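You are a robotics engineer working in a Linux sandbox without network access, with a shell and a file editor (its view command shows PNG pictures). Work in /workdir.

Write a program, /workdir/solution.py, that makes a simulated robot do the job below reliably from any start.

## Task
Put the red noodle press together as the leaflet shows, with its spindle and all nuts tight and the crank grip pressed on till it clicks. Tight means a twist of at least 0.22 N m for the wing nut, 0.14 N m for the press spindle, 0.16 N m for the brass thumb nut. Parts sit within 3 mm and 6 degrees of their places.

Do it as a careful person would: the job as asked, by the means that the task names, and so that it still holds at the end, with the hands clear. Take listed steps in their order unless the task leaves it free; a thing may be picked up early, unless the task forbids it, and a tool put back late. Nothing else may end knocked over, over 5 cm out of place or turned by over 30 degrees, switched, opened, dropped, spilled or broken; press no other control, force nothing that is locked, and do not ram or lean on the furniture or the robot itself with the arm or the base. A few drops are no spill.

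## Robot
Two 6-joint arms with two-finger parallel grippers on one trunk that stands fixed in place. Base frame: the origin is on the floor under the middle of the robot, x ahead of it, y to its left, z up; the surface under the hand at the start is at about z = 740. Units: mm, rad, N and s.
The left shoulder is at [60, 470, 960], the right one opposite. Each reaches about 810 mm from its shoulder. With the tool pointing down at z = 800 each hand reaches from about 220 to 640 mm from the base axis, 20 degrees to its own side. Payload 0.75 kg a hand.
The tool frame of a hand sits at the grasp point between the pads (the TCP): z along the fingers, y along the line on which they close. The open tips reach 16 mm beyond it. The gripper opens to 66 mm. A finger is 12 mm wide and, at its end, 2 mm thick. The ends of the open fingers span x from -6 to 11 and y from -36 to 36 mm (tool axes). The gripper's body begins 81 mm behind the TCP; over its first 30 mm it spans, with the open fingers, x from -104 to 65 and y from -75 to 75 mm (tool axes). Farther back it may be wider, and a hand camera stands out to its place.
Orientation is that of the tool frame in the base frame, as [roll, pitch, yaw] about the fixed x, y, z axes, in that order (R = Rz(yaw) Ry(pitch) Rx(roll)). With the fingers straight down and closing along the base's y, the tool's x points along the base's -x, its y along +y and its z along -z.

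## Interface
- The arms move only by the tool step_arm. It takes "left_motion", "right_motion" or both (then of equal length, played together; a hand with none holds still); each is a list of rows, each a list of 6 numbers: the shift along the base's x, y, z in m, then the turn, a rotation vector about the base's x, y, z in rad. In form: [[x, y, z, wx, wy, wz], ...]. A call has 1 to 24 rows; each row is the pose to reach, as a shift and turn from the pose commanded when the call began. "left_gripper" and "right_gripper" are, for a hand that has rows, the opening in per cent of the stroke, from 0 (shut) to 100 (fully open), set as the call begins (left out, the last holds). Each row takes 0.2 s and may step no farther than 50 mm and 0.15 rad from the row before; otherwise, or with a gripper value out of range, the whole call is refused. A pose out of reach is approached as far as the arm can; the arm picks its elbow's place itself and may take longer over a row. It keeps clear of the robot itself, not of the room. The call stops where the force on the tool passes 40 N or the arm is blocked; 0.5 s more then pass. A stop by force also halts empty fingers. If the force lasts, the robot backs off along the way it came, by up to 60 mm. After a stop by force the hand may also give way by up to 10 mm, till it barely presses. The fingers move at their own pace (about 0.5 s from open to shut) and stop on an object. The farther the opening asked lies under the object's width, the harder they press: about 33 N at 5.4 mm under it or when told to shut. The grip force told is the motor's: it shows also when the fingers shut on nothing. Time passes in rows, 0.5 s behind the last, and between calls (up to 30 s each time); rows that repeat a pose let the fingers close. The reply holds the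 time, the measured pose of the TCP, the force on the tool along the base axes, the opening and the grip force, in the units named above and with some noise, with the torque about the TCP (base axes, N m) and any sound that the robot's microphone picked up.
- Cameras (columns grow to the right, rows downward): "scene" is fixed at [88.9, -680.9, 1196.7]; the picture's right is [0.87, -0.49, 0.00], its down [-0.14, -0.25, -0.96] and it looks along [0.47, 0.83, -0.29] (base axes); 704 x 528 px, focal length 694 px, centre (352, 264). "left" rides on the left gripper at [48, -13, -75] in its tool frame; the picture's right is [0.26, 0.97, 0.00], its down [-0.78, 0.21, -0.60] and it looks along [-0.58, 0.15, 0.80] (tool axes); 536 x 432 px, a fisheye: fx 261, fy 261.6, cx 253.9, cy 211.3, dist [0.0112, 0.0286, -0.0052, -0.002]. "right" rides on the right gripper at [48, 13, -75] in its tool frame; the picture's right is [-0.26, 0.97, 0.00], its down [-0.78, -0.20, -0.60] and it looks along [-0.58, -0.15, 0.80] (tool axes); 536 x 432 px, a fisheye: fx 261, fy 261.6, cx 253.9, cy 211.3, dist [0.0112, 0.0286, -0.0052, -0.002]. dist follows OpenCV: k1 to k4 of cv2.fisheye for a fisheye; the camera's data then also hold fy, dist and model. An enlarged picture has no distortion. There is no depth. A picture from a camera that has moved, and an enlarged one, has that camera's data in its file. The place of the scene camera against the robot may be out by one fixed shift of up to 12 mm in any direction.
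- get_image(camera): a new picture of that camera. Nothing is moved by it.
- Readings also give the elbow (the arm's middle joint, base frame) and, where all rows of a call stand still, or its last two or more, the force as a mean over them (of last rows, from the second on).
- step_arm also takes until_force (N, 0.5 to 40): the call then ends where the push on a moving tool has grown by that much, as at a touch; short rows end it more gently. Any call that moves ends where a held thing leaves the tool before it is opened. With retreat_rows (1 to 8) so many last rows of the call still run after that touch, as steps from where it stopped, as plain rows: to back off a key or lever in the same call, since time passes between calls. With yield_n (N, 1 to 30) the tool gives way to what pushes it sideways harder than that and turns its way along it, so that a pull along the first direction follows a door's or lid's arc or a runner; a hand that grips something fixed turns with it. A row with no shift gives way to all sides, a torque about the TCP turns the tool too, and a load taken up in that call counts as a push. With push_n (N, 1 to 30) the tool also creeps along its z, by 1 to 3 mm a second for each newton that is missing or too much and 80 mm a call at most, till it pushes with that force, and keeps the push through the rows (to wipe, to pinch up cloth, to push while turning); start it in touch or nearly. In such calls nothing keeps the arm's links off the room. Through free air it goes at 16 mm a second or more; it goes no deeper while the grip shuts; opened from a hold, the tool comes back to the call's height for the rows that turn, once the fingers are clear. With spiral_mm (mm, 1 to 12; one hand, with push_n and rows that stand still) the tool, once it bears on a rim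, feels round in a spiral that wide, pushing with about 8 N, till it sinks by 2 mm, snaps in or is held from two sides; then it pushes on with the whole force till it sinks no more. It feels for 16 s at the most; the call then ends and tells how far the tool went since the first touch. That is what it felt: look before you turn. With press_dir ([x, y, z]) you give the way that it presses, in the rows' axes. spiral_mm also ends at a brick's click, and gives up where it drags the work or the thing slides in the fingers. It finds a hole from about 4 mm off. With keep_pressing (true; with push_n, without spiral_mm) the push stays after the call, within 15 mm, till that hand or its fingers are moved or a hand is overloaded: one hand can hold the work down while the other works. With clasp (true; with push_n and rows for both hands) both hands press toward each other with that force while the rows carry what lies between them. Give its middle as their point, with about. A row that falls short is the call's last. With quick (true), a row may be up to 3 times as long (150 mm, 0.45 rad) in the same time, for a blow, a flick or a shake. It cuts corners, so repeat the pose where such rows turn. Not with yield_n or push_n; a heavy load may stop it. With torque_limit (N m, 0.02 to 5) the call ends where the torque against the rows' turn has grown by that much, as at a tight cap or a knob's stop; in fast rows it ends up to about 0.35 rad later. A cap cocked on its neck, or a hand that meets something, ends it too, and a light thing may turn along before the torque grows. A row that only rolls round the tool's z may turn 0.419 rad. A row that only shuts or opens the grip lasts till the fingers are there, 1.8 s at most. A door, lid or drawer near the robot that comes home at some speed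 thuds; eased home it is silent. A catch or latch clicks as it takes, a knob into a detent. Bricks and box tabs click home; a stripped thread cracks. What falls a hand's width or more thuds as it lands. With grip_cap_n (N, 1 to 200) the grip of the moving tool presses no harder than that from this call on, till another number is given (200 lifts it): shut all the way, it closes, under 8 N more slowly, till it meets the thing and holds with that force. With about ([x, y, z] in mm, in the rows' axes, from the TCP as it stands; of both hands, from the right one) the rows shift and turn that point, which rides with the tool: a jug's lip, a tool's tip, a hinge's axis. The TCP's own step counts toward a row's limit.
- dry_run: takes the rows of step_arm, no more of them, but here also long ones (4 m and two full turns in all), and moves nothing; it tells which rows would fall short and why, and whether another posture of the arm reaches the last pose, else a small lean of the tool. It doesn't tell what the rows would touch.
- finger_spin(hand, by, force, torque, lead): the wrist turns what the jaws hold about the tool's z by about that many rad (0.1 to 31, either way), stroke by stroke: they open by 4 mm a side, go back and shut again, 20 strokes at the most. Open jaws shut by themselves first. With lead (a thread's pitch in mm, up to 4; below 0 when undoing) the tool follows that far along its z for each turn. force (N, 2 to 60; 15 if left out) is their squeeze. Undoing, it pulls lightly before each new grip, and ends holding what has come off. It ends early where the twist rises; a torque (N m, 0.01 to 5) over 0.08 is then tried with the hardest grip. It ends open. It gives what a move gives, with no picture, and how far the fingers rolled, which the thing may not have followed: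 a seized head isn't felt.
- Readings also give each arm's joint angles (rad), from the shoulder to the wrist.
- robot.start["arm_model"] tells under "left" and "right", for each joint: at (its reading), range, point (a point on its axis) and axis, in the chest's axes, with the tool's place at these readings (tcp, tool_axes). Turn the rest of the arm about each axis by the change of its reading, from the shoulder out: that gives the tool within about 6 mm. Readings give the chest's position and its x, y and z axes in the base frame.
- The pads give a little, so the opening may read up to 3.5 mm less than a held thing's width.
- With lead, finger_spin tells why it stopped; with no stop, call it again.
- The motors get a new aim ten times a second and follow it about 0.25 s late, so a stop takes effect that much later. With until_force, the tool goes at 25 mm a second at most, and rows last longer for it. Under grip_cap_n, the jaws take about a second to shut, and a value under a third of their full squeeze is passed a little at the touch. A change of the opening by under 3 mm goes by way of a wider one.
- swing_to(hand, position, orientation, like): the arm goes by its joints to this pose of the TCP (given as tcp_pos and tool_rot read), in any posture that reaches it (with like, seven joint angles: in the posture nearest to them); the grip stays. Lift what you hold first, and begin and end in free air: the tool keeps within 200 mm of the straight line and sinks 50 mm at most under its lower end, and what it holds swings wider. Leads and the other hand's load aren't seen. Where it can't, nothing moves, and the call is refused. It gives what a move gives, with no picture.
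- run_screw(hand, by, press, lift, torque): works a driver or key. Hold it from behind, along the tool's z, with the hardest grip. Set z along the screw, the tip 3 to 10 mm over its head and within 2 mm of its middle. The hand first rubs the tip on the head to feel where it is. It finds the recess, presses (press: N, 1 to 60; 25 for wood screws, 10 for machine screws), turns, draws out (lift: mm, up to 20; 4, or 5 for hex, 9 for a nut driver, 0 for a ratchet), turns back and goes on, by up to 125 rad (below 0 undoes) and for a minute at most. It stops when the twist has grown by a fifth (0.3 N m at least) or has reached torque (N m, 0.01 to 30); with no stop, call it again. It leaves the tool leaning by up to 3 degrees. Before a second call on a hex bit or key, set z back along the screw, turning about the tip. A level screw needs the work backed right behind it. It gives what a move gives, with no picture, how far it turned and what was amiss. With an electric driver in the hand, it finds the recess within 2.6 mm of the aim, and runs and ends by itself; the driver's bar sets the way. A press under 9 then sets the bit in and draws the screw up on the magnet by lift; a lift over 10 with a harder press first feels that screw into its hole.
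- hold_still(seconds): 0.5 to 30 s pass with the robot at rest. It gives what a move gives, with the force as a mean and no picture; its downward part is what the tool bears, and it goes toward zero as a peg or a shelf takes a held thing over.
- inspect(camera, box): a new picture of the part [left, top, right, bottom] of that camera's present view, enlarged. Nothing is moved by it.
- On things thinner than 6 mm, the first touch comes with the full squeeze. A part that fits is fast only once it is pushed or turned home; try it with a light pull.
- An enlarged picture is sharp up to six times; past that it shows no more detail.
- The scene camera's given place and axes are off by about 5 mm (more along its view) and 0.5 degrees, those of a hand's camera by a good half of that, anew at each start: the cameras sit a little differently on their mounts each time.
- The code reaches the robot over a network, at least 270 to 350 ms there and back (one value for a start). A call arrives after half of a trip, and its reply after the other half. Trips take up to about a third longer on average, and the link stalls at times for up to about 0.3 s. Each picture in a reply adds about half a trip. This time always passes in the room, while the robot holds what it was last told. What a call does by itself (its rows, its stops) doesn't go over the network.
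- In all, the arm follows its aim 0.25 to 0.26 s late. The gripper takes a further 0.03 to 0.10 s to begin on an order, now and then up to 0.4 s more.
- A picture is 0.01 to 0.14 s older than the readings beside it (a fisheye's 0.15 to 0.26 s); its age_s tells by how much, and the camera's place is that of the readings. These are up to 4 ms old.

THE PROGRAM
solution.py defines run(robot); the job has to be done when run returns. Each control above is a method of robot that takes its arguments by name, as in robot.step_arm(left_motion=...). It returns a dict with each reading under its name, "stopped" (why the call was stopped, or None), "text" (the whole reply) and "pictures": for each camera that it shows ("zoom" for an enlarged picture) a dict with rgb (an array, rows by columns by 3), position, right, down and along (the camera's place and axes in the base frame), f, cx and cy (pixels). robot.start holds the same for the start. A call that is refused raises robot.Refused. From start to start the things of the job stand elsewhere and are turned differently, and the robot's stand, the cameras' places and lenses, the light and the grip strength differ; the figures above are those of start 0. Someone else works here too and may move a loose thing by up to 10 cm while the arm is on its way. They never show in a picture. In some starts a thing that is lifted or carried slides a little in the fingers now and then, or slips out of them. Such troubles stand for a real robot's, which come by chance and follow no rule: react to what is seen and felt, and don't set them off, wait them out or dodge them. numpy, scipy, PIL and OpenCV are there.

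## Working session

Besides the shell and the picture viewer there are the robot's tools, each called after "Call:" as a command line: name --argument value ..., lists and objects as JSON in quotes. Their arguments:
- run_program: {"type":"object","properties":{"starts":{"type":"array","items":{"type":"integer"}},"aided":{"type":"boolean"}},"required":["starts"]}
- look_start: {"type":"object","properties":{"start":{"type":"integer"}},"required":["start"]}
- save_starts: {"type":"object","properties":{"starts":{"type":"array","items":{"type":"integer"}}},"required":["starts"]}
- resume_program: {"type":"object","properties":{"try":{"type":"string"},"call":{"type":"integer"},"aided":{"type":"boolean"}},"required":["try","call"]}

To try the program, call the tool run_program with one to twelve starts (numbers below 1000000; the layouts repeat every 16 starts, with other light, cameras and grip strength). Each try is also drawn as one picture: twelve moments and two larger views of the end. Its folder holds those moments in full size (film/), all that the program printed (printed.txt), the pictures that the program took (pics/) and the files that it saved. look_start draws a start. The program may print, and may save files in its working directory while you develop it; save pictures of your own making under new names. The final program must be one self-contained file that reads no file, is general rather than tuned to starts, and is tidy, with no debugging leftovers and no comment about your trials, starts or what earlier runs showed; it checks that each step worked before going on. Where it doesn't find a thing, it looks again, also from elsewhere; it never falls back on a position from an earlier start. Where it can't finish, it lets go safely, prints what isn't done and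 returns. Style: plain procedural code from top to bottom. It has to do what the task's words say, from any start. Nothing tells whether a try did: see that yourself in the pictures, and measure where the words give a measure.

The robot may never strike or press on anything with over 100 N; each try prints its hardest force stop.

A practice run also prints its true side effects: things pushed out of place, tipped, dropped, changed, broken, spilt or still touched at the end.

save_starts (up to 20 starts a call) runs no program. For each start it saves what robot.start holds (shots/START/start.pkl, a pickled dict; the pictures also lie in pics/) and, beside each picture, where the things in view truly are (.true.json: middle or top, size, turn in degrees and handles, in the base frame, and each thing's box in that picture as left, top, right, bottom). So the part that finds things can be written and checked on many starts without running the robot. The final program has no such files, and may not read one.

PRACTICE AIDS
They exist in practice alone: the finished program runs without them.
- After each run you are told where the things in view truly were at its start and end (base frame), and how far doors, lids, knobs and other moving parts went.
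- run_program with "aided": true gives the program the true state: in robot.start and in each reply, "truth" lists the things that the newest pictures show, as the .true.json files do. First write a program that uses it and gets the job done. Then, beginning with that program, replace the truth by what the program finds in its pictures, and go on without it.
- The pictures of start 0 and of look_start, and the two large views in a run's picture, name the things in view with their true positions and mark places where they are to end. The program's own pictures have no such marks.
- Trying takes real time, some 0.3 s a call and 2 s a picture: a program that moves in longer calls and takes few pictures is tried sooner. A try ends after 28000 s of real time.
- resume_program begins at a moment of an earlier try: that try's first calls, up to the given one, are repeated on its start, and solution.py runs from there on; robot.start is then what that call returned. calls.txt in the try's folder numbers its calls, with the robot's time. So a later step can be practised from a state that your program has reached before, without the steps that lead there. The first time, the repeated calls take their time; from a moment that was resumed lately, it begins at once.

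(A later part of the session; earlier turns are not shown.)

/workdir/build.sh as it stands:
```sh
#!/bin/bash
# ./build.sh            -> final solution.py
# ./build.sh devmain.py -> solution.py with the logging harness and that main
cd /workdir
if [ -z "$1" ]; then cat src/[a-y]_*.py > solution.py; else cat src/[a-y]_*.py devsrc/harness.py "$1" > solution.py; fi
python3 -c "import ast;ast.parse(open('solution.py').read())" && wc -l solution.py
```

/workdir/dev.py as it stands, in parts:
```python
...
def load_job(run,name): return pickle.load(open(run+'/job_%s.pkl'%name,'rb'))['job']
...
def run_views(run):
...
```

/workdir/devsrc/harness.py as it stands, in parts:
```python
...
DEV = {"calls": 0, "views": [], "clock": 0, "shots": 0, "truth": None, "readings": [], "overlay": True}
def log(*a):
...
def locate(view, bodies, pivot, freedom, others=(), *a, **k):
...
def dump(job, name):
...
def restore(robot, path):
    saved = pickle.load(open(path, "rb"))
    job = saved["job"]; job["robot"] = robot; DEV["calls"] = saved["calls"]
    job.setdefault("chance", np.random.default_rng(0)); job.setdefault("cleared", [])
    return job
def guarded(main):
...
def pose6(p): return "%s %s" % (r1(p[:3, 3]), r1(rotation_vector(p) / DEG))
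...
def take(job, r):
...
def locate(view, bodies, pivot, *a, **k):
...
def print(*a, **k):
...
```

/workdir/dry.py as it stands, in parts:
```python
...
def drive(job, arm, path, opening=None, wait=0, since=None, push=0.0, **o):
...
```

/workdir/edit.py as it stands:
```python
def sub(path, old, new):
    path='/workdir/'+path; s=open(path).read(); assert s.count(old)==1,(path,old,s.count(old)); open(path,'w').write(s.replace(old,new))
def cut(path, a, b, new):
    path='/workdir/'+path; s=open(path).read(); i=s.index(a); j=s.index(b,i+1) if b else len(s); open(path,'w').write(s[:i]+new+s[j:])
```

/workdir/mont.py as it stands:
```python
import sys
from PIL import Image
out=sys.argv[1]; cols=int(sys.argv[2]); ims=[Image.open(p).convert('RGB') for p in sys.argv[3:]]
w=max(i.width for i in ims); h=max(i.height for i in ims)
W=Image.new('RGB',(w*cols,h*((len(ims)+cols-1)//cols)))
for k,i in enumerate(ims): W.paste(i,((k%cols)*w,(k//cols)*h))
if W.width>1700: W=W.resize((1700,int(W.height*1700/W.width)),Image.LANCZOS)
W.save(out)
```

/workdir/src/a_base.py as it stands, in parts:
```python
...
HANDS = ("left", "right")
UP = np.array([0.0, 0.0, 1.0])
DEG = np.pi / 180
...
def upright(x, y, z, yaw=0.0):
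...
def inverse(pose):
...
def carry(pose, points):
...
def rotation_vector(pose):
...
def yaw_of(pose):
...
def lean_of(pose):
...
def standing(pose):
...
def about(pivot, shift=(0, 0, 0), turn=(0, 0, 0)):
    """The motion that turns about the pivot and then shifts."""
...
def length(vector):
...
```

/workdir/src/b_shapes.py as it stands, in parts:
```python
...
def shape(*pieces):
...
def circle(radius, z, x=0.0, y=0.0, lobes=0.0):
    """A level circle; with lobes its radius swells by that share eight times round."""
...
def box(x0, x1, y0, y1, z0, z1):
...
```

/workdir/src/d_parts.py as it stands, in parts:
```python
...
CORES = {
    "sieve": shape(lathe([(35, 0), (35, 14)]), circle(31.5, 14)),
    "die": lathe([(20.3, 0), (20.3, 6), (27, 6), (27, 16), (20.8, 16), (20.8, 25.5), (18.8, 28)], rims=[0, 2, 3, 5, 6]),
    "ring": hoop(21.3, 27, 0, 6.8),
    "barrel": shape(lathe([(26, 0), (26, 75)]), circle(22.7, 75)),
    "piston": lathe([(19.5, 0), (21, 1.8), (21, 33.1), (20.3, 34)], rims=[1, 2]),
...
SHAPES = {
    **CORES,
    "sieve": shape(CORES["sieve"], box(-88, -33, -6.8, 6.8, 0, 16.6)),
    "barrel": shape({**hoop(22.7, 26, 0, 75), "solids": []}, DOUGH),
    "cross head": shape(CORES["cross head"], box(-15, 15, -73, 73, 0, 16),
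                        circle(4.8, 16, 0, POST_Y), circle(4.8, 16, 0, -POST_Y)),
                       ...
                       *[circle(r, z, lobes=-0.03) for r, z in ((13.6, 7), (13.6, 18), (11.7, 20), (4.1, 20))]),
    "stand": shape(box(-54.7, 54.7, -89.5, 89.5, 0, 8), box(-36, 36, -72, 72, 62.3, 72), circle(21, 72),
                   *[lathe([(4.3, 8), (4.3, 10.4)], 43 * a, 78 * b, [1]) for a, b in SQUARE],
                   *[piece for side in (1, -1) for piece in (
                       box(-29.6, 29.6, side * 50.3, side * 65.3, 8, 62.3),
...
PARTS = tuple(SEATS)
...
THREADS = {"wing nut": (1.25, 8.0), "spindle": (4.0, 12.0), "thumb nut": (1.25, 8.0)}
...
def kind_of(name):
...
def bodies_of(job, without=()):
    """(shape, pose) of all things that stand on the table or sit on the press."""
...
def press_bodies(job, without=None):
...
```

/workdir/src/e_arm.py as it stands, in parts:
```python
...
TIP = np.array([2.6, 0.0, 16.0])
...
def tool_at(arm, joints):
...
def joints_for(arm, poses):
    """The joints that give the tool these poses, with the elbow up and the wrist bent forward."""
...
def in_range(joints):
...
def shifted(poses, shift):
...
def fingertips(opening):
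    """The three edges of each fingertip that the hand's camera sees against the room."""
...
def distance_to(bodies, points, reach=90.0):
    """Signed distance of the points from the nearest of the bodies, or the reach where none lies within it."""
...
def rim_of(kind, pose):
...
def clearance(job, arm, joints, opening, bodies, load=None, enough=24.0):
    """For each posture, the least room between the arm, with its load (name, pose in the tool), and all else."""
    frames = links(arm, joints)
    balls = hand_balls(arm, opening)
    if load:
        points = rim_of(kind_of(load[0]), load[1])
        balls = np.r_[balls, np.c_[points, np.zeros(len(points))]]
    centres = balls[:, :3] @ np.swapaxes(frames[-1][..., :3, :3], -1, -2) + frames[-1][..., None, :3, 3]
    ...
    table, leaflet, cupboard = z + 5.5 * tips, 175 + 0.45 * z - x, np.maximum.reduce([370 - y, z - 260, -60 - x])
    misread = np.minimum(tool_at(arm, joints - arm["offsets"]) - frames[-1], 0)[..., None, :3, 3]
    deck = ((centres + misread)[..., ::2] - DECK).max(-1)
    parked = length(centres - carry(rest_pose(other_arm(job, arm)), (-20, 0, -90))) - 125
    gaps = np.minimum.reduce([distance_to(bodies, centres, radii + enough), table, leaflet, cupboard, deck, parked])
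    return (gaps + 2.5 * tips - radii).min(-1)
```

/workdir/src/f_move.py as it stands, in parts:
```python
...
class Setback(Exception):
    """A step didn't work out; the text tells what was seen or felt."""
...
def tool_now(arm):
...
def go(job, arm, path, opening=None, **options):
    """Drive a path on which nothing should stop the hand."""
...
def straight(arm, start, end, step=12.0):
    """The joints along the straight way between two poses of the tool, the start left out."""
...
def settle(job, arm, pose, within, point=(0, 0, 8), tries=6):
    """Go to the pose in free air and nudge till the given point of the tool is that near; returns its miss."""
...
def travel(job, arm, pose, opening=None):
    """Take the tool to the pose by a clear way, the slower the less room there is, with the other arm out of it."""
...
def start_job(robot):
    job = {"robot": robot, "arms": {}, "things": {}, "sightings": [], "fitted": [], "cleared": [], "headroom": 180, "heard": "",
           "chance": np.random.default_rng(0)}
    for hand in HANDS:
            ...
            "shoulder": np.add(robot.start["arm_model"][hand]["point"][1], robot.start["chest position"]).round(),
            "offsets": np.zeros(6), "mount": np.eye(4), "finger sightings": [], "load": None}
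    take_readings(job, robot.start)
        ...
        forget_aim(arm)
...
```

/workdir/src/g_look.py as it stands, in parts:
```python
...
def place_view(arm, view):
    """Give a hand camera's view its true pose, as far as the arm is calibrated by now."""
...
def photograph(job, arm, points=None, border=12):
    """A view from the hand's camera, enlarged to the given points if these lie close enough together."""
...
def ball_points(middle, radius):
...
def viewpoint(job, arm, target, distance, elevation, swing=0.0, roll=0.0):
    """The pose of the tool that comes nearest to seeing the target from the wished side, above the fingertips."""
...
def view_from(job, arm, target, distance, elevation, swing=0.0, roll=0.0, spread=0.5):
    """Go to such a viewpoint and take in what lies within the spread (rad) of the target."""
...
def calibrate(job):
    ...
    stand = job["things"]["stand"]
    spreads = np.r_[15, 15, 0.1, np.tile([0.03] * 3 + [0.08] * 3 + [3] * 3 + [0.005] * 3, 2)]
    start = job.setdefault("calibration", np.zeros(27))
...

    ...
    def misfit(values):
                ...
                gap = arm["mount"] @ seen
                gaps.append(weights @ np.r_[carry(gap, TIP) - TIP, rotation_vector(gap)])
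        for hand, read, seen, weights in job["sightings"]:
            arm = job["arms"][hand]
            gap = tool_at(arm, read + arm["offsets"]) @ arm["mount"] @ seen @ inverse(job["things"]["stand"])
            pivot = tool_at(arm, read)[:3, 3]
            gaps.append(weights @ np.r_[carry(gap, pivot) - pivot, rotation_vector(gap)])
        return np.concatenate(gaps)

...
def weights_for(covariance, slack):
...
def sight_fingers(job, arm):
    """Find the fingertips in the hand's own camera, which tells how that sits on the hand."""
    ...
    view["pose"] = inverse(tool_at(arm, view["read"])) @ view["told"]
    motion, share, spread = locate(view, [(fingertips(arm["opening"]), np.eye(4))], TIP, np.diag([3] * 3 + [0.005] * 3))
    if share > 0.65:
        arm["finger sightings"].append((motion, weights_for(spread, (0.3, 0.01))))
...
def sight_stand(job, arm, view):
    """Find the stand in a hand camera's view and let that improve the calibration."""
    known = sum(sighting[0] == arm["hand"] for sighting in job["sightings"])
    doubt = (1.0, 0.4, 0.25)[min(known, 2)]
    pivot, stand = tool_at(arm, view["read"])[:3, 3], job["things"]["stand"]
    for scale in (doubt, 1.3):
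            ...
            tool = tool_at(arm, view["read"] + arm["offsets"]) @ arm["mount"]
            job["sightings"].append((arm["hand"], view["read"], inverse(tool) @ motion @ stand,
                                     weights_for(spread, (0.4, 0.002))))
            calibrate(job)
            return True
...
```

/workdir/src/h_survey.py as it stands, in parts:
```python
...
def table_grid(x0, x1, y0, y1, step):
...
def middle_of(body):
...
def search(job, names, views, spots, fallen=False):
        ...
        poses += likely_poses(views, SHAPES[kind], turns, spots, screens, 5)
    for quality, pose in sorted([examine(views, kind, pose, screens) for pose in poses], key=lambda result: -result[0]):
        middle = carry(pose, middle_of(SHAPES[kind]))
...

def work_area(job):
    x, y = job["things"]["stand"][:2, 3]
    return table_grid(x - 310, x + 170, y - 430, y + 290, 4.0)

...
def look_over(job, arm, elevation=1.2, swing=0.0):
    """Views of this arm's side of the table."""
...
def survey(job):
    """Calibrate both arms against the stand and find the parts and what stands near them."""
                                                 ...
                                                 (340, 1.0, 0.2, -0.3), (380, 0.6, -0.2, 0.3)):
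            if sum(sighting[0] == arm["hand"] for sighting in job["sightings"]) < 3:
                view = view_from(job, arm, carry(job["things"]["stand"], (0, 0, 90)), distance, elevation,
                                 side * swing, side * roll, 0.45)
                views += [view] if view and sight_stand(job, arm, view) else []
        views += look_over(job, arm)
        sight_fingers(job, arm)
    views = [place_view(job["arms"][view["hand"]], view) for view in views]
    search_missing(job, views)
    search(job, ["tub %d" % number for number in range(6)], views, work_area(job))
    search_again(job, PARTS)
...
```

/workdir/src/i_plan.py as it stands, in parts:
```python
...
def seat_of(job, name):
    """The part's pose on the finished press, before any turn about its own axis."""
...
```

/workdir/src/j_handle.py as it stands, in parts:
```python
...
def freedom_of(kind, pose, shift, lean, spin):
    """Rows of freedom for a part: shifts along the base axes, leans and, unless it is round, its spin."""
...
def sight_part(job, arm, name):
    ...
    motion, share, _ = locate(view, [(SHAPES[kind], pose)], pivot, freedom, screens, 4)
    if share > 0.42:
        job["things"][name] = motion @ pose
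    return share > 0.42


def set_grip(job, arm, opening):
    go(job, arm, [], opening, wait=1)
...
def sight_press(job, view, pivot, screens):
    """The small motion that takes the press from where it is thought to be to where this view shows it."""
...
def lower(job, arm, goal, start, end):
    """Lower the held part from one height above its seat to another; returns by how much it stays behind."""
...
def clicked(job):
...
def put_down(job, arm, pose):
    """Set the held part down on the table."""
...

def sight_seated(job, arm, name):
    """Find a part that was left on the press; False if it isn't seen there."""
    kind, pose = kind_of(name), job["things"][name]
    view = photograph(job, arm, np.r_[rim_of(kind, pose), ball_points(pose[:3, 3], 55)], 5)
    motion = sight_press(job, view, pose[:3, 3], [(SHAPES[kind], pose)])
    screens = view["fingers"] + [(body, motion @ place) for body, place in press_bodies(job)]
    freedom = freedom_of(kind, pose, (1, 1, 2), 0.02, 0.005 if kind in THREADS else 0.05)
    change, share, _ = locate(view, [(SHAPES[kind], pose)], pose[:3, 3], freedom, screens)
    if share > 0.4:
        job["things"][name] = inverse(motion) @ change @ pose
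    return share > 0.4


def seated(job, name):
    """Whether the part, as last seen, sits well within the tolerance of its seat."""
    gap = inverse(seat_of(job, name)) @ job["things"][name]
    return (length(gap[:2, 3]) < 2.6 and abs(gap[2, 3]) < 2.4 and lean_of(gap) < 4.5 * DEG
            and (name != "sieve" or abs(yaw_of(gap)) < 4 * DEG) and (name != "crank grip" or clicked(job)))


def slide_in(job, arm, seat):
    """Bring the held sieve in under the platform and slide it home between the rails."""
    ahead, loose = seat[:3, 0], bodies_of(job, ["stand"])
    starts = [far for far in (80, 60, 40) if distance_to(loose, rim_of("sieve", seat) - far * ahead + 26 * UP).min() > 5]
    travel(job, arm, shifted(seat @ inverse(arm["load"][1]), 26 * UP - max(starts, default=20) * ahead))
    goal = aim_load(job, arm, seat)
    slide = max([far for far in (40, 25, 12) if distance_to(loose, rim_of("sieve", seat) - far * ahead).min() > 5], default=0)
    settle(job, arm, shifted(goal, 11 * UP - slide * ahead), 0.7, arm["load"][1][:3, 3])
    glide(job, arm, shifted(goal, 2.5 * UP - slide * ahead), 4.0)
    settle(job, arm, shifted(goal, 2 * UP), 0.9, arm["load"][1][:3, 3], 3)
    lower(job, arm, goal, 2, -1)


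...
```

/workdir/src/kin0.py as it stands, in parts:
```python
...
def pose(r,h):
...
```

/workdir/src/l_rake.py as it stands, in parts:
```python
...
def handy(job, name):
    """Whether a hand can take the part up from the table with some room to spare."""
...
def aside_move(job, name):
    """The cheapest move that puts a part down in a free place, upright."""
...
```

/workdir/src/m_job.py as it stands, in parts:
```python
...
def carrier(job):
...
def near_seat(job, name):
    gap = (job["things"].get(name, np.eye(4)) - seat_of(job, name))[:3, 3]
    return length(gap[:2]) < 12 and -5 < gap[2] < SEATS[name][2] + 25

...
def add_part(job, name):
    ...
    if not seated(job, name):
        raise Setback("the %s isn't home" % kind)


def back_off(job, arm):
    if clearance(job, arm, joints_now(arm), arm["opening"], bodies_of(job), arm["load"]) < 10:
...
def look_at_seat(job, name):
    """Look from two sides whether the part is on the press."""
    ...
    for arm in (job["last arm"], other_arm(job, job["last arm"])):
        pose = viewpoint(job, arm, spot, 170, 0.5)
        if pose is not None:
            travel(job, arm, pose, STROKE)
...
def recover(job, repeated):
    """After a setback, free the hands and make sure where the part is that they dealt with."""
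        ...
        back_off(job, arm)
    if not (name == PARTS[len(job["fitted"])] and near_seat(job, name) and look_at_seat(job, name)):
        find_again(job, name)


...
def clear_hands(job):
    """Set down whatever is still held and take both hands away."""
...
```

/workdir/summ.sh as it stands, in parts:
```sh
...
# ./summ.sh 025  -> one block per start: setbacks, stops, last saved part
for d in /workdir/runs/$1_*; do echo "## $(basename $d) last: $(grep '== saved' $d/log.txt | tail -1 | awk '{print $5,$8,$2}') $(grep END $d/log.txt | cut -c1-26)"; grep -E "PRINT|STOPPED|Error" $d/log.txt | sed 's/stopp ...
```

```bash
cd /workdir && grep -h SOUND runs/025_*/log.txt | awk '{print $4,$5,$6,$7}' | sort | uniq -c; grep -B3 -A3 SOUND runs/025_start48/log.txt | grep -E "SOUND|TAKE|PRINT|STOP" | cut -c1-150 | head; echo; sed -n '/^ 29[0-9]/,/^ 34[0-9]/p' runs/025_start50/log.txt | grep -vE "settle|fit in sight_press" | cut -c1-170 | head -50
```

```text
      1 heard pop  
      8 heard snap  
 828 1828.7 SOUND heard snap

 290  619.4   turn 10 F[4.4, -8.6, 1.8] Mz0.66 w14.4 dz-0.1 
 291  620.6   set_grip 50 -> 50.3
 292  620.6     fit in sight_on_thread 0.56 [0.3, -0.1, -0.4] [-0.1, 0.0, 2.9] sd [0.2, 0.1, 0.1]
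 292  620.6   sight_on_thread [-0.4, 0.8, -0.1] yaw 46
 294  623.9     fit in sight_seated 0.65 [-0.1, -0.0, -0.5] [-0.5, 0.1, 0.1] sd [0.5, 0.3, 0.4]
 295  623.9   sight_seated wing nut 1 True [-0.2, 0.1, -0.1] lean 0.6 yaw 47.2 [(956.0, 47.0, 0)]
 295  623.9 == saved wingnut1 at call 295
 295  623.9 TAKE spindle cost 11.6 left z[0.8, -0.5, -0.5] at [450.5, -122.7, 744.0] [0.0, 0.0, -0.7] to [450.5, -122.7, 744.0] [0.0, 0.0, -0.7] False
 297  637.6     fit in sight_part 0.60 [0.4, 0.6, -0.2] [-0.3, 0.2, -0.5] sd [0.5, 0.2, 0.1]
 302  645.0   set_grip 0 -> 26.9
 310  667.8 PRINT wing nut 2: the wing nut isn't seen where it was raked
 313  686.9     fit in sight_load 0.24 [0.1, 0.3, 0.9] [1.3, 0.2, -0.1] sd [0.6, 0.3, 0.2]
 313  686.9     fit in sight_load 0.36 [1.7, -0.3, 0.6] [7.0, 11.5, -1.5] sd [0.7, 0.4, 0.2]
 321  700.0   lower 48.0>36.0 behind 6.7 side [2.3, -1.5] F[-4.6, 8.2, 3.1]
 322  705.3   feel_round r1.5 behind 6.7 side [2.4, -1.9] F[3.5, -7.7, -1.0]
 323  710.5   feel_round r3.0 behind 6.9 side [1.6, -1.8] F[4.5, -10.3, -2.3]
 323  710.5 PRINT wing nut 2: the spindle doesn't go back into its block
 326  713.4     fit in sight_load 0.44 [0.2, 0.3, 0.2] [1.0, 1.4, -0.2] sd [0.5, 0.2, 0.2]
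 326  713.4     fit in sight_load 0.59 [-2.2, 1.3, -1.6] [3.3, 6.7, 0.0] sd [0.4, 0.2, 0.2]
 331  722.6   lower 48.0>36.0 behind 1.1 side [-0.2, 0.9] F[-3.9, 9.7, 2.7]
 332  724.4   lower 36.0>22.0 behind 0.8 side [-0.1, 0.4] F[-4.4, 8.7, 2.4]
 333  726.2   lower 22.0>8.0 behind 1.5 side [0.0, 0.5] F[-4.1, 8.9, 3.7]
 334  728.1   lower 8.0>-4.0 behind 4.1 side [0.6, -0.5] F[-5.3, 10.0, 4.7]
 335  729.3   set_grip 37 -> 37.1
 336  731.5 PRINT wing nut 2: the wing nut isn't found
 350  757.1   find_again wing nut 2 [643.9, 33.3, 740.0] [0.0, 0.0, 55.8]
 350  757.1 TAKE spindle cost 11.6 left z[0.8, -0.5, -0.5] at [450.9, -122.9, 744.0] [0.0, 0.0, -0.8] to [450.9, -122.9, 744.0] [0.0, 0.0, -0.8] False
 354  800.2     fit in sight_part 0.61 [-0.4, -0.3, 0.1] [-0.5, -0.0, 1.0] sd [0.5, 0.2, 0.1]
 358  807.3   set_grip 0 -> 26.9
 362  820.7   follow wing nut 2 shift [0.0, 0.0, 0.0] now [644.8, 32.4, 740.0] [0.0, 0.0, 51.3] cost inf
 364  827.8     fit in sight_load 0.60 [0.5, 0.8, -0.2] [-0.2, 0.1, -0.6] sd [0.2, 0.4, 0.1]
 371  839.9   follow wing nut 2 shift [-12.3, -26.3, 0.0] now [642.5, 19.6, 740.0] [0.0, 0.0, 49.7] cost inf
 373  848.3     fit in sight_load 0.63 [-0.1, -0.1, 0.2] [-0.0, -0.1, 0.0] sd [0.4, 0.2, 0.1]
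 378  860.7   follow wing nut 2 shift [2.5, -28.9, 0.0] now [638.9, -1.0, 740.0] [0.0, 0.0, 29.6] cost inf
 381  874.4     fit in sight_load 0.57 [0.2, -0.1, -0.3] [0.1, 0.7, 0.1] sd [0.4, 0.2, 0.1]
 385  880.4   lower 48.0>36.0 behind 1.1 side [-0.5, -0.2] F[0.1, -2.3, 2.5]
 386  882.2   lower 36.0>22.0 behind -0.6 side [-1.8, 0.8] F[-0.9, 1.3, 1.2]
 387  884.1   lower 22.0>8.0 behind -0.7 side [-1.6, 0.6] F[-4.7, 9.1, 2.1]
 388  886.0   lower 8.0>-4.0 behind 5.3 side [0.8, -1.4] F[-2.0, 3.6, 1.4]
 389  887.2   set_grip 37 -> 37.1
 390  889.4 TAKE spindle cost 8.0 right z[0.7, -0.6, -0.5] at [451.7, -124.3, 744.0] [0.0, 0.0, -0.5] to [451.7, -124.3, 744.0] [0.0, 0.0, -0.5] False
 394  908.3     fit in sight_part 0.64 [-1.7, 0.2, -2.1] [0.2, -0.2, 4.7] sd [0.4, 0.4, 0.1]
 399  915.5   set_grip 0 -> 27.3
 403  927.8   follow wing nut 2 shift [0.0, 0.0, 0.0] now [637.8, -0.5, 740.0] [0.0, 0.0, 29.2] cost inf
 405  936.0     fit in sight_load 0.64 [0.3, -0.4, -0.4] [1.0, 0.9, 0.0] sd [0.1, 0.4, 0.2]
 412  949.0   follow wing nut 2 shift [5.8, -8.3, 0.0] now [645.7, -6.8, 740.0] [0.0, 0.0, 36.2] cost inf
 414  956.8     fit in sight_load 0.61 [0.3, -0.2, 0.2] [-0.1, -0.2, -0.0] sd [0.1, 0.4, 0.1]
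 423  972.9   follow wing nut 2 shift [2.5, -28.9, 0.0] now [652.3, -32.3, 740.0] [0.0, 0.0, 62.5] cost inf
 425  982.4     fit in sight_load 0.59 [-0.4, 0.2, -1.0] [0.4, -0.4, -0.1] sd [0.1, 0.4, 0.1]
 430  994.2   follow wing nut 2 shift [2.5, -28.9, 0.0] now [660.4, -46.5, 740.0] [0.0, 0.0, 70.8] cost inf
```

```bash
cd /workdir && sed -n '/^ 17[0-9]/,/^ 20[0-9]/p' runs/025_start54/log.txt | grep -vE "settle|fit in sight_press" | cut -c1-150 | tail -14; ls runs/025_start50/fits | grep -E "^03(0|1|2)"; ls runs/025_start54/fits | grep -E "^0(18|19|20)"; python3 mont.py /tmp/a.png 4 runs/025_start50/fits/0297* runs/025_start50/fits/0313* runs/025_start50/fits/0326* runs/025_start54/fits/018* runs/025_start54/fits/020*
```

```text
 176  376.3   follow cross head shift [15.2, 32.6, 0.0] now [256.6, 240.7, 740.0] [0.0, 0.0, 0.9] cost 6.1
 178  383.8     fit in sight_load 0.60 [0.2, 0.1, -0.0] [-0.0, 0.1, 0.2] sd [0.1, 0.4, 0.1]
 184  396.2   follow cross head shift [15.2, 32.6, 0.0] now [261.2, 241.4, 740.0] [0.0, 0.0, 4.7] cost 1.1
 187  407.4     fit in sight_load 0.56 [0.2, -0.3, -0.1] [0.3, 0.6, 0.2] sd [0.4, 0.2, 0.1]
 194  416.6   lower 48.0>36.0 behind 5.3 side [-1.1, -3.2] F[-0.2, 0.1, 2.6]
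 195  418.5   lower 36.0>22.0 behind 19.0 side [1.9, -5.7] F[-0.4, 1.0, 8.3]
 196  423.7   feel_round r1.5 behind 19.1 side [3.1, -6.5] F[4.1, -9.4, 1.3]
 197  429.0   feel_round r3.0 behind 19.0 side [3.9, -7.0] F[4.6, -8.8, 1.7]
 197  429.0 PRINT cross head: the spindle doesn't go back into its block
 200  432.0     fit in sight_load 0.55 [-0.3, 0.5, 0.2] [1.2, 0.7, -0.9] sd [0.4, 0.2, 0.1]
0313_067.jpg
0313_068.jpg
0326_069.jpg
0326_070.jpg
0187_045.jpg
0200_046.jpg
0200_047.jpg
```

View /tmp/a.png

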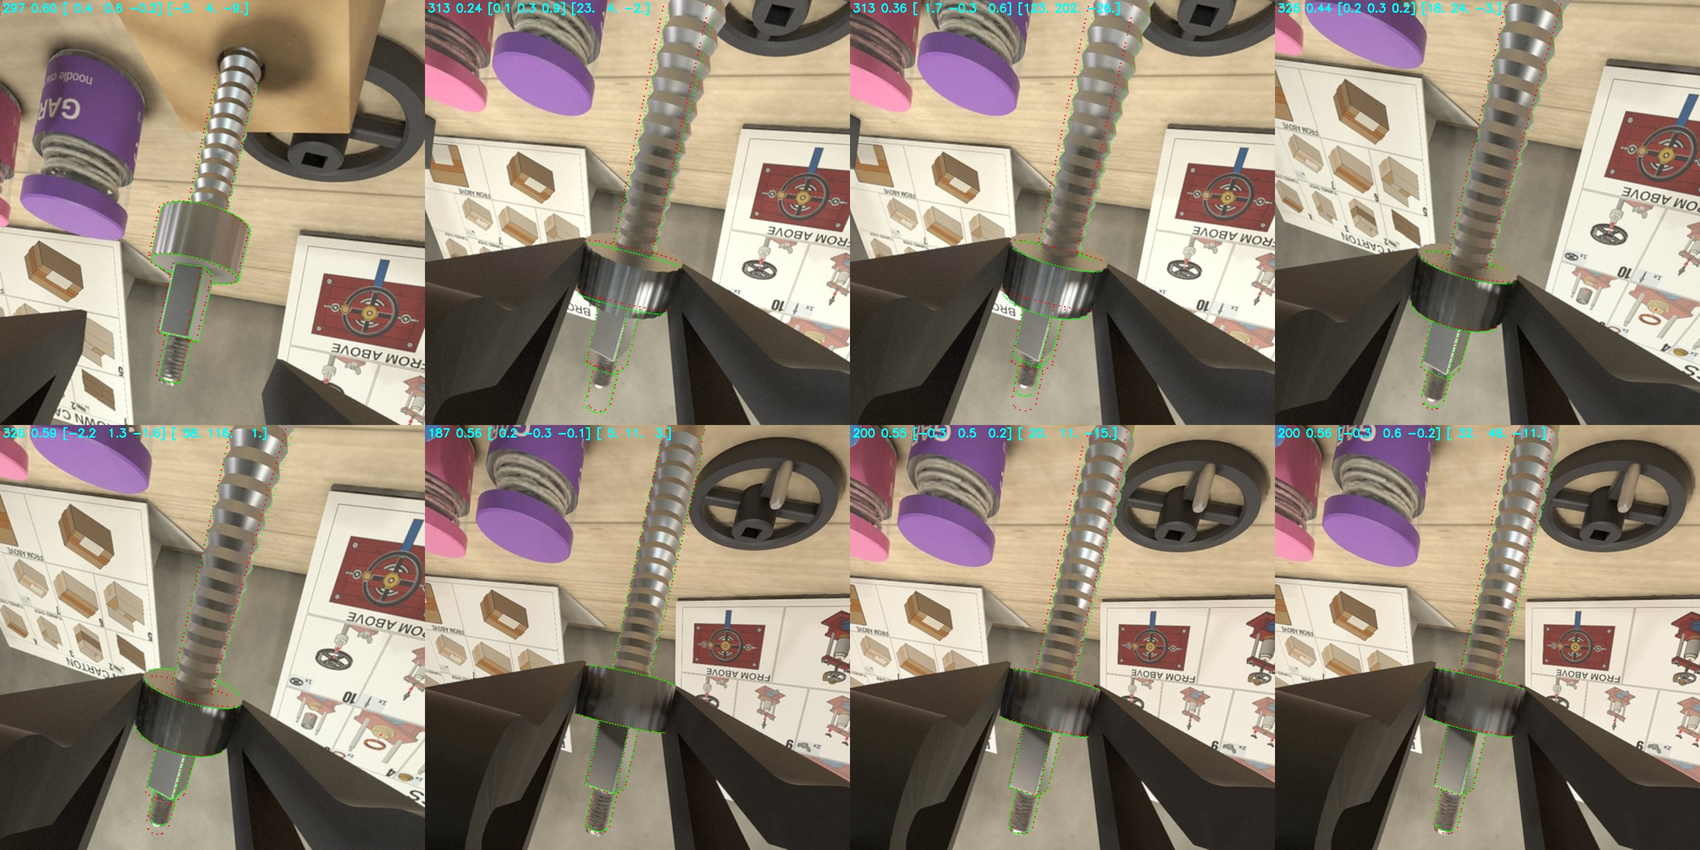

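```bash
cd /workdir && grep -E "PRINT|STOPPED" runs/022_*/log.txt runs/025_*/log.txt | grep -vE "crank grip|isn't home|put together" | sed 's#runs/##; s#/log.txt##; s/stopped in row//; s/; the commanded.*//' | cut -c1-150
```

```text
022_start33:  63  146.2 STOPPED  7 (right hand): the held thing left the tool
022_start33:  63  146.2 PRINT die: the right hand was stopped:  7 (right hand): the held thing left the tool
022_start33: 132  312.4 PRINT barrel: the barrel isn't seen in the fingers
022_start33: 134  314.8 PRINT barrel: the barrel isn't seen in the fingers
022_start33: 134  314.8 PRINT barrel: there is no clear way for the hand
022_start33: 134  314.8 PRINT barrel: there is no clear way for the hand
022_start33: 134  314.8 PRINT barrel: there is no clear way for the hand
022_start33: 134  314.8 PRINT barrel: there is no clear way for the hand
022_start33: 134  314.8 PRINT barrel: there is no clear way for the hand
022_start33: 134  314.8 PRINT barrel: there is no clear way for the hand
022_start33: 134  314.8 PRINT barrel: there is no clear way for the hand
022_start33: 134  314.8 PRINT there is no clear way for the hand
022_start33: 134  314.8 PRINT there is no clear way for the hand
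022_start33: 134  314.8 PRINT there is no clear way for the hand
022_start36: 199  376.4 PRINT wing nut 1: the wing nut isn't seen in the fingers
022_start36: 201  378.6 PRINT wing nut 1: the wing nut isn't seen in the fingers
022_start36: 203  380.8 PRINT wing nut 1: the wing nut isn't seen in the fingers
022_start36: 205  383.1 PRINT wing nut 1: the wing nut isn't seen in the fingers
022_start36: 207  385.4 PRINT wing nut 1: the wing nut isn't seen in the fingers
022_start36: 209  387.8 PRINT wing nut 1: the wing nut isn't seen in the fingers
022_start36: 211  390.0 PRINT wing nut 1: the wing nut isn't seen in the fingers
022_start36: 213  392.3 PRINT wing nut 1: the wing nut isn't seen in the fingers
022_start36: 215  394.7 PRINT wing nut 1: the wing nut isn't seen in the fingers
022_start36: 217  397.1 PRINT the wing nut isn't seen in the fingers
022_start36: 219  399.3 PRINT the wing nut isn't seen in the fingers
022_start36: 221  401.4 PRINT the wing nut isn't seen in the fingers
022_start38:  98  220.5 PRINT barrel: the barrel was no longer where it had been
022_start38: 148  311.2 PRINT cross head: no grip can bring the cross head to its seat
022_start38: 152  319.8 PRINT cross head: no grip can bring the cross head to its seat
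022_start38: 156  329.6 PRINT cross head: no grip can bring the cross head to its seat
022_start38: 160  338.9 PRINT cross head: no grip can bring the cross head to its seat
022_start38: 164  347.5 PRINT cross head: no grip can bring the cross head to its seat
022_start38: 168  357.1 PRINT cross head: no grip can bring the cross head to its seat
022_start38: 172  366.4 PRINT cross head: no grip can bring the cross head to its seat
022_start38: 176  376.1 PRINT cross head: no grip can bring the cross head to its seat
022_start38: 180  385.4 PRINT cross head: no grip can bring the cross head to its seat
022_start43:  82  190.7 PRINT ring: the ring was no longer where it had been
022_start43: 683 1456.2 PRINT wheel: the wheel doesn't go into its seat
022_start43: 721 1534.4 PRINT wheel: the wheel doesn't go into its seat
022_start43: 784 1666.1 PRINT wheel: the wheel doesn't go into its seat
022_start43: 817 1736.9 PRINT wheel: the wheel doesn't go into its seat
022_start43: 855 1815.1 PRINT wheel: the wheel doesn't go into its seat
022_start43: 855 1815.1 PRINT wheel: there is no place to put the wheel down
022_start43: 894 1893.2 PRINT wheel: the wheel doesn't go into its seat
022_start43: 929 1967.6 PRINT wheel: the wheel doesn't go into its seat
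022_start43: 929 1967.6 PRINT wheel: there is no place to put the wheel down
022_start43: 929 1967.6 PRINT there is no place to put the wheel down
022_start43: 929 1967.6 PRINT there is no place to put the wheel down
022_start43: 929 1967.6 PRINT there is no place to put the wheel down
022_start46:  86  203.2 PRINT ring: the fingers closed to 0 mm on the ring
022_start46: 121  265.8 STOPPED  10 (left hand): the held thing left the tool
022_start46: 121  265.8 PRINT barrel: the left hand was stopped:  10 (left hand): the held thing left the tool
022_start46: 186  408.4 PRINT barrel: the barrel was no longer where it had been
022_start46: 249  544.5 PRINT barrel: the barrel was no longer where it had been
022_start46: 308  667.4 PRINT barrel: the barrel isn't found
022_start46: 366  798.7 PRINT barrel: the barrel was no longer where it had been
022_start46: 425  922.4 PRINT barrel: the barrel isn't found
022_start46: 479 1040.7 PRINT barrel: the barrel isn't found
022_start46: 533 1158.8 PRINT barrel: the barrel isn't found
022_start46: 591 1290.6 PRINT barrel: the barrel was no longer where it had been
022_start47: 107  230.8 PRINT barrel: there is no clear way for the hand
022_start47: 107  230.8 PRINT barrel: there is no clear way for the hand
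022_start47: 107  230.8 PRINT barrel: there is no clear way for the hand
022_start47: 107  230.8 PRINT barrel: there is no clear way for the hand
022_start47: 107  230.8 PRINT barrel: there is no clear way for the hand
022_start47: 107  230.8 PRINT barrel: there is no clear way for the hand
022_start47: 107  230.8 PRINT barrel: there is no clear way for the hand
022_start47: 107  230.8 PRINT barrel: there is no clear way for the hand
022_start47: 107  230.8 PRINT barrel: there is no clear way for the hand
022_start47: 107  230.8 PRINT there is no clear way for the hand
022_start47: 107  230.8 PRINT there is no clear way for the hand
022_start47: 107  230.8 PRINT there is no clear way for the hand
025_start48:  87  203.0 STOPPED  4 (left hand): the held thing left the tool
025_start48:  87  203.0 PRINT die: the left hand was stopped:  4 (left hand): the held thing left the tool
025_start49: 106  206.6 PRINT die: the die was no longer where it had been
025_start49: 134  282.1 PRINT die: the fingers closed to 0 mm on the die
025_start49: 165  362.6 PRINT die: the fingers closed to 0 mm on the die
025_start49: 199  449.5 PRINT die: the fingers closed to 0 mm on the die
025_start49: 551 1202.6 STOPPED  3 (right hand): the held thing left the tool
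025_start49: 551 1202.6 PRINT wing nut 1: the right hand was stopped:  3 (right hand): the held thing left the tool
025_start50:  79  166.7 PRINT ring: the ring was no longer where it had been
025_start50: 310  667.8 PRINT wing nut 2: the wing nut isn't seen where it was raked
025_start50: 323  710.5 PRINT wing nut 2: the spindle doesn't go back into its block
025_start50: 336  731.5 PRINT wing nut 2: the wing nut isn't found
025_start54: 197  429.0 PRINT cross head: the spindle doesn't go back into its block
025_start58: 221  495.8 STOPPED  4 (left hand): the held thing left the tool
025_start58: 221  495.8 PRINT piston: the left hand was stopped:  4 (left hand): the held thing left the tool
025_start63:  84  177.8 PRINT ring: the ring was no longer where it had been
```

```bash
cd /workdir
python3 - <<'E'
from dev import *
true={48:485,49:482,50:484,51:481,53:484,54:485,58:484,63:485}
stand0=SHAPES['stand']
stand1=shape(stand0,box(35.7,39.8,-40.2,40.2,8,14.8))
for s in true:
    run='runs/025_start%d'%s; V=run_views(run); job=load_job(run,'sieve')
    c=[int(l.split()[0]) for l in open(run+'/log.txt') if 'fit in sight_seated' in l and int(l.split()[0])<=pickle.load(open(run+'/job_sieve.pkl','rb'))['calls']][-1]
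    v=place_view(job['arms'][V[c]['hand']],V[c]); pose=job['things']['sieve']; job['fitted']=[]
    out=[]
    for st,end,zf in ((stand0,-88,2),(stand1,-88,2),(stand1,-88,0.1),(stand1,-87.3,0.1)):
        SHAPES['stand']=st; body=shape(CORES['sieve'],box(end,-33,-6.8,6.8,0,16.6))
        seat=seat_of(job,'sieve')
        motion=sight_press(job,v,pose[:3,3],[(body,pose)])
        p=motion@upright(*pose[:2,3],seat[2,3],yaw_of(pose))
        scr=v['fingers']+[(b,motion@pl) for b,pl in press_bodies(job)]
        ch,share,_=locate(v,[(body,p)],p[:3,3],freedom_of('sieve',p,(1.5,1,zf),0.02 if zf>1 else 0.002,0.05),scr)
        g=inverse(seat)@inverse(motion)@ch@p
        out.append('%.2f %s'%(share,g[:3,3].round(1)))
    print(s,'true %.1f'%(true[s]-484.8),*out)
E
```

```text
48 true 0.2 0.58 [-0.1 -1.4 -0.4] 0.58 [ 1.1 -1.9 -0.9] 0.48 [ 0.7 -1.2 -0. ] 0.50 [ 0.4 -1.1  0. ]
49 true -2.8 0.70 [-0.2 -1.4 -0.6] 0.70 [-0.2 -1.4 -0.6] 0.64 [-0.9 -1.2 -0.1] 0.67 [-1.3 -1.1  0. ]
50 true -0.8 0.56 [ 1.  -0.5 -0.9] 0.56 [ 1.  -0.6 -0.7] 0.53 [ 0.1 -0.9 -0. ] 0.57 [ 0.1 -0.9 -0. ]
51 true -3.8 0.66 [-1.1 -1.3 -1. ] 0.66 [-1.1 -1.3 -1. ] 0.60 [-2.6 -1.6 -0. ] 0.64 [-2.5 -1.6 -0.1]
53 true -0.8 0.52 [ 0.9 -0.6 -1.1] 0.52 [ 1.  -0.5 -1.2] 0.49 [ 0.2 -0.9 -0. ] 0.53 [ 0.  -0.9 -0. ]
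54 true 0.2 0.61 [ 1.2 -0.9 -1. ] 0.61 [ 1.2 -0.9 -1.1] 0.58 [ 1.1 -1.  -0. ] 0.58 [ 0.9 -1.1 -0. ]
58 true -0.8 0.58 [ 0.9 -0.1 -0.9] 0.58 [ 0.9 -0.2 -0.9] 0.53 [ 0.3 -0.5 -0. ] 0.56 [ 0.4 -0.5 -0. ]
63 true 0.2 0.67 [ 1.7 -1.8 -0.1] 0.67 [ 1.6 -1.8 -0.1] 0.61 [ 1.4 -1.7 -0. ] 0.62 [ 1.3 -1.7 -0. ]
```

```bash
cd /workdir && python3 - <<'E'
from edit import *
sub('src/g_look.py','''    motion, share, spread = locate(view, [(fingertips(arm["opening"]), np.eye(4))], TIP, np.diag([3] * 3 + [0.005] * 3))
''','''    freedom = np.diag([5] * 3 + [0.005] * 3)
    motion, share, spread = locate(view, [(fingertips(arm["opening"]), np.eye(4))], TIP, freedom, tries=8)
''')
sub('src/g_look.py','[0.08] * 3 + [3] * 3','[0.08] * 3 + [4] * 3')
sub('src/h_survey.py','''            if sum(sighting[0] == arm["hand"] for sighting in job["sightings"]) < 3:
                view = view_from(job, arm, carry(job["things"]["stand"], (0, 0, 90)), distance, elevation,
                                 side * swing, side * roll, 0.45)
                views += [view] if view and sight_stand(job, arm, view) else []
        views += look_over(job, arm)
        sight_fingers(job, arm)
''','''            if len(arm["sightings"]) < 3 or not arm["finger sightings"]:
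                view = view_from(job, arm, carry(job["things"]["stand"], (0, 0, 90)), distance, elevation,
                                 side * swing, side * roll, 0.45)
                if not arm["finger sightings"]:
                    sight_fingers(job, arm)
                views += [view] if view and sight_stand(job, arm, place_view(arm, view)) else []
        if not arm["sightings"]:
            raise Setback("the %s hand's camera doesn't show the stand" % arm["hand"])
        views += look_over(job, arm)
''')
sub('src/g_look.py','''                gaps.append(weights @ np.r_[carry(gap, TIP) - TIP, rotation_vector(gap)])
        for hand, read, seen, weights in job["sightings"]:
            arm = job["arms"][hand]
            gap = tool_at(arm, read + arm["offsets"]) @ arm["mount"] @ seen @ inverse(job["things"]["stand"])
            pivot = tool_at(arm, read)[:3, 3]
            gaps.append(weights @ np.r_[carry(gap, pivot) - pivot, rotation_vector(gap)])
''','''                gaps.append(weights @ np.r_[carry(gap, TIP) - TIP, rotation_vector(gap)])
            for read, seen, weights in arm["sightings"]:
                gap = tool_at(arm, read + arm["offsets"]) @ arm["mount"] @ seen @ inverse(job["things"]["stand"])
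                pivot = tool_at(arm, read)[:3, 3]
                gaps.append(weights @ np.r_[carry(gap, pivot) - pivot, rotation_vector(gap)])
''')
sub('src/g_look.py','''    known = sum(sighting[0] == arm["hand"] for sighting in job["sightings"])
    doubt = (1.0, 0.4, 0.25)[min(known, 2)]
''','''    doubt = (1.0, 0.4, 0.25)[min(len(arm["sightings"]), 2)]
''')
sub('src/g_look.py','''            job["sightings"].append((arm["hand"], view["read"], inverse(tool) @ motion @ stand,
                                     weights_for(spread, (0.4, 0.002))))
''','''            arm["sightings"].append((view["read"], inverse(tool) @ motion @ stand, weights_for(spread, (0.4, 0.002))))
''')
sub('src/f_move.py','''    job = {"robot": robot, "arms": {}, "things": {}, "sightings": [], "fitted": [], "cleared": [], "headroom": 180, "heard": "",
           "chance": np.random.default_rng(0)}''','''    job = {"robot": robot, "arms": {}, "things": {}, "fitted": [], "cleared": [], "misses": [], "headroom": 180,
           "heard": "", "chance": np.random.default_rng(0)}''')
sub('src/f_move.py','"finger sightings": [], "load": None}','"sightings": [], "finger sightings": [], "load": None}')
# stand: back rail; sieve handle
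sub('src/d_parts.py','''circle(21, 72),
''','''circle(21, 72),
                   box(35.7, 39.8, -40.2, 40.2, 8, 14.8),
''')
sub('src/d_parts.py','box(-88, -33,','box(-87.5, -33,')
sub('src/e_arm.py','''    misread =''','''    unseen = np.maximum(y + 360, z - 110)
    misread =''')
sub('src/e_arm.py','table, leaflet, cupboard, deck, parked])','table, leaflet, cupboard, unseen, deck, parked])')
# sieve
sub('src/j_handle.py','''if distance_to(loose, rim_of("sieve", seat) - far * ahead).min() > 5], default=0)''','''if distance_to(loose, rim_of("sieve", seat) - far * ahead).min() > 5], default=6)''')
sub('src/j_handle.py','''    settle(job, arm, shifted(goal, 2 * UP), 0.9, arm["load"][1][:3, 3], 3)
    lower(job, arm, goal, 2, -1)
''','''    short, beyond = shifted(goal, 2 * UP - 6 * ahead), shifted(goal, 5 * ahead - UP)
    settle(job, arm, short, 0.9, arm["load"][1][:3, 3], 3)
    go(job, arm, straight(arm, short, beyond, 2.0), since=joints_for(arm, short))
''')
sub('src/j_handle.py','slide it home between the rails."""','slide it between the rails up to their stop."""')
cut('src/j_handle.py','def sight_seated(','def slide_in(','''def sight_seated(job, arm, name):
    """Find a part that was left on the press, where it was let go or in its seat; False if it isn't seen there."""
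    kind, left = kind_of(name), job["things"][name]
    home = upright(*seat_of(job, name)[:3, 3], yaw_of(left))
    view = photograph(job, arm, np.r_[rim_of(kind, left), ball_points(home[:3, 3], 55)], 5)
    motion = sight_press(job, view, home[:3, 3], [(SHAPES[kind], left)])
    screens, results = view["fingers"] + [(body, motion @ place) for body, place in press_bodies(job)], []
    for pose in (left, motion @ home):
        freedom = freedom_of(kind, pose, (1, 1, 2), 0.02, 0.005 if kind in THREADS else 0.05)
        change, share, _ = locate(view, [(SHAPES[kind], pose)], pose[:3, 3], freedom, screens)
        results.append((share, inverse(motion) @ change @ pose))
    share, pose = max(results, key=lambda result: result[0])
    job["things"][name] = pose if share > 0.4 else left
    return share > 0.4


def seated(job, name):
    """Whether the part, as last seen, is down in its seat; that guides all parts but the sieve, which has a stop."""
    gap = inverse(seat_of(job, name)) @ job["things"][name]
    return (length(gap[:2, 3]) < 4.5 and abs(gap[2, 3]) < 2.4 and lean_of(gap) < 4.5 * DEG
            and (name != "sieve" or (gap[0, 3] > -0.5 and abs(yaw_of(gap)) < 4 * DEG))
            and (name != "crank grip" or clicked(job)))


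''')
sub('src/m_job.py','''    return length(gap[:2]) < 12 and -5 < gap[2] <''','''    return length(gap[:2]) < 12 and -15 < gap[2] <''')
sub('src/m_job.py','''        raise Setback("the %s isn't home" % kind)
''','''        raise Setback("the %s isn't home" % kind)
    pose, seat, play = job["things"][name], seat_of(job, name)[:3, 3], 1.9 if name == "barrel" else 0.6
    job["things"][name] = upright(*(seat + np.clip(pose[:3, 3] - seat, -play, play) * (1, 1, 0)), yaw_of(pose))
''')
E
grep -n "sightings" src/*.py devsrc/harness.py dry.py dev.py | grep -v "finger" | cut -c1-140
```

```text
src/g_look.py:63:    """Find the stand's place, the joints' offsets and the cameras' seats that best explain all sightings."""
src/g_look.py:82:            for read, seen, weights in arm["sightings"]:
src/g_look.py:109:    doubt = (1.0, 0.4, 0.25)[min(len(arm["sightings"]), 2)]
src/g_look.py:116:            arm["sightings"].append((view["read"], inverse(tool) @ motion @ stand, weights_for(spread, (0.4, 0.002))))
src/h_survey.py:215:        if not arm["sightings"]:
```

```bash
cd /workdir && python3 - <<'E'
from edit import *
sub('src/m_job.py','''        pose = viewpoint(job, arm, spot, 170, 0.5)
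''','''        pose = viewpoint(job, arm, spot, 170, job["chance"].uniform(0.35, 0.65), job["chance"].uniform(-0.4, 0.4))
''')
sub('src/m_job.py','''    if not (name == PARTS[len(job["fitted"])] and near_seat(job, name) and look_at_seat(job, name)):
        find_again(job, name)
''','''    if name != PARTS[len(job["fitted"])] or not near_seat(job, name):
        find_again(job, name)
    elif not look_at_seat(job, name):
        left = job["things"][name]
        find_again(job, name)
        job["things"].setdefault(name, left)
''')
sub('src/j_handle.py','''    if share > 0.42:
        job["things"][name] = motion @ pose
    return share > 0.42
''','''    if share > 0.42:
        job["things"][name] = motion @ pose
    else:
        job["misses"].append(pose)
    return share > 0.42
''')
cut('src/h_survey.py','    for quality, pose in sorted([examine(','def work_area','''    results = [examine(views, kind, pose, screens) for pose in poses]
    results = [(quality - 0.1 * sum(length((miss - pose)[:3, 3]) < 12 for miss in job["misses"]), pose)
               for quality, pose in results]
    for quality, pose in sorted(results, key=lambda result: -result[0]):
        middle = carry(pose, middle_of(SHAPES[kind]))
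        if names and quality > (0.3 if kind == "spindle" else 0.45) and distance_to(bodies_of(job), middle[None])[0] > 5:
            job["things"][names.pop(0)] = pose


''')
sub('src/h_survey.py','''def work_area(job):
    x, y = job["things"]["stand"][:2, 3]
    return table_grid(x - 310, x + 170, y - 430, y + 290, 4.0)''','''def work_area(job):
    x, y = job["things"]["stand"][:2, 3]
    return table_grid(x - 310, x + 170, y - 345, y + 290, 4.0)''')
sub('src/h_survey.py','for number in range(6)]','for number in range(4)]')
E
cat >> devsrc/harness.py <<'E'
_examine = examine
def examine(views, kind, pose, screens):
    r = _examine(views, kind, pose, screens)
    if r[0] > 0.38 and DEV.get("examine") == kind: log("    examine %s %.2f %s %s" % (kind, r[0], pose6(r[1]), "" if standing(r[1]) else "LYING"))
    return r
_find_again = find_again
def find_again(job, name):
    DEV["examine"] = kind_of(name)
    try: return _find_again(job, name)
    finally: DEV["examine"] = None
E
python3 - <<'E'
from edit import *
sub('/workdir/devsrc/harness.py','''job.setdefault("cleared", [])''','''job.setdefault("cleared", []); job.setdefault("misses", [])
    for arm in job["arms"].values(): arm.setdefault("sightings", [])''')
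E
cat > devsrc/drop.py <<'E'
def tip_over(job, name):
    move = aside_move(job, name)
    if not handy(job, name) or not np.isfinite(move["cost"]):
        log("SKIP", name); return False
    take(job, move)
    arm = carrier(job); goal = move["pose"] @ inverse(arm["load"][1])
    travel(job, arm, shifted(goal, 45 * UP))
    tool = tool_now(arm); best = None
    for axis, angle in [(1, 62), (1, -62), (1, 50), (1, -50), (0, 50), (0, -50), (1, 40), (1, -40)]:
        ax = tool[:3, 1] if axis else np.cross(tool[:3, 1], UP)
        p = about(tool[:3, 3], turn=ax * angle * DEG) @ tool
        path = straight(arm, tool, p, 10.0)
        if in_range(path).all() and clearance(job, arm, path, 66, bodies_of(job), arm["load"]).min() > 5:
            best = path; break
    if best is None:
        log("NO TILT", name); put_down(job, arm, move["pose"]); return False
    go(job, arm, best)
    log("DROP", name, axis, angle)
    drive(job, arm, [], 66, wait=6)
    return True
def true_state(job, kind):
    job["robot"].get_image(camera="scene"); a = [t for t in DEV["truth"] or [] if kind in t["name"]]
    for h in HANDS:
        job["robot"].get_image(camera=h); a += [t for t in DEV["truth"] or [] if kind in t["name"]]
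    log("TRUE", kind, sorted(set(str((t["centre"], t["yaw"], t["tilt"])) for t in a)))
def main(robot):
    job = start_job(robot); survey(job); dump(job, "survey")
    for name in ("barrel", "piston", "crank grip", "wing nut 1", "thumb nut"):
        kind = kind_of(name)
        try:
            if not tip_over(job, name): continue
            true_state(job, kind)
            dump(job, "dropped" + name.replace(" ", ""))
            for attempt in range(3):
                try:
                    job["move"] = {"name": name} if not carrier(job) else job["move"]
                    recover(job, False)
                    dump(job, "found%d" % attempt + name.replace(" ", ""))
                    if name not in job["things"]: raise Setback("not found")
                    if not standing(job["things"][name]):
                        move = aside_move(job, name)
                        if not np.isfinite(move["cost"]): log("NO MOVE", name); break
                        take(job, move); put_down(job, carrier(job), move["pose"])
                        true_state(job, kind); log("THOUGHT", pose6(job["things"][name]))
                    break
                except Setback as e:
                    log("SETBACK", name, e)
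            if carrier(job): clear_hands(job)
        except Setback as e:
            log("SETBACK outer", name, e); clear_hands(job)
    clear_hands(job)
    log("END")
run = guarded(main)
E
./build.sh devsrc/drop.py
```

```text
2277 solution.py
Traceback (most recent call last):
  File "<stdin>", line 2, in <module>
  File "/workdir/edit.py", line 2, in sub
    path='/workdir/'+path; s=open(path).read(); assert s.count(old)==1,(path,old,s.count(old)); open(path,'w').write(s.replace(old,new))
                             ~~~~^^^^^^
FileNotFoundError: [Errno 2] No such file or directory: '/workdir//workdir/devsrc/harness.py'
```

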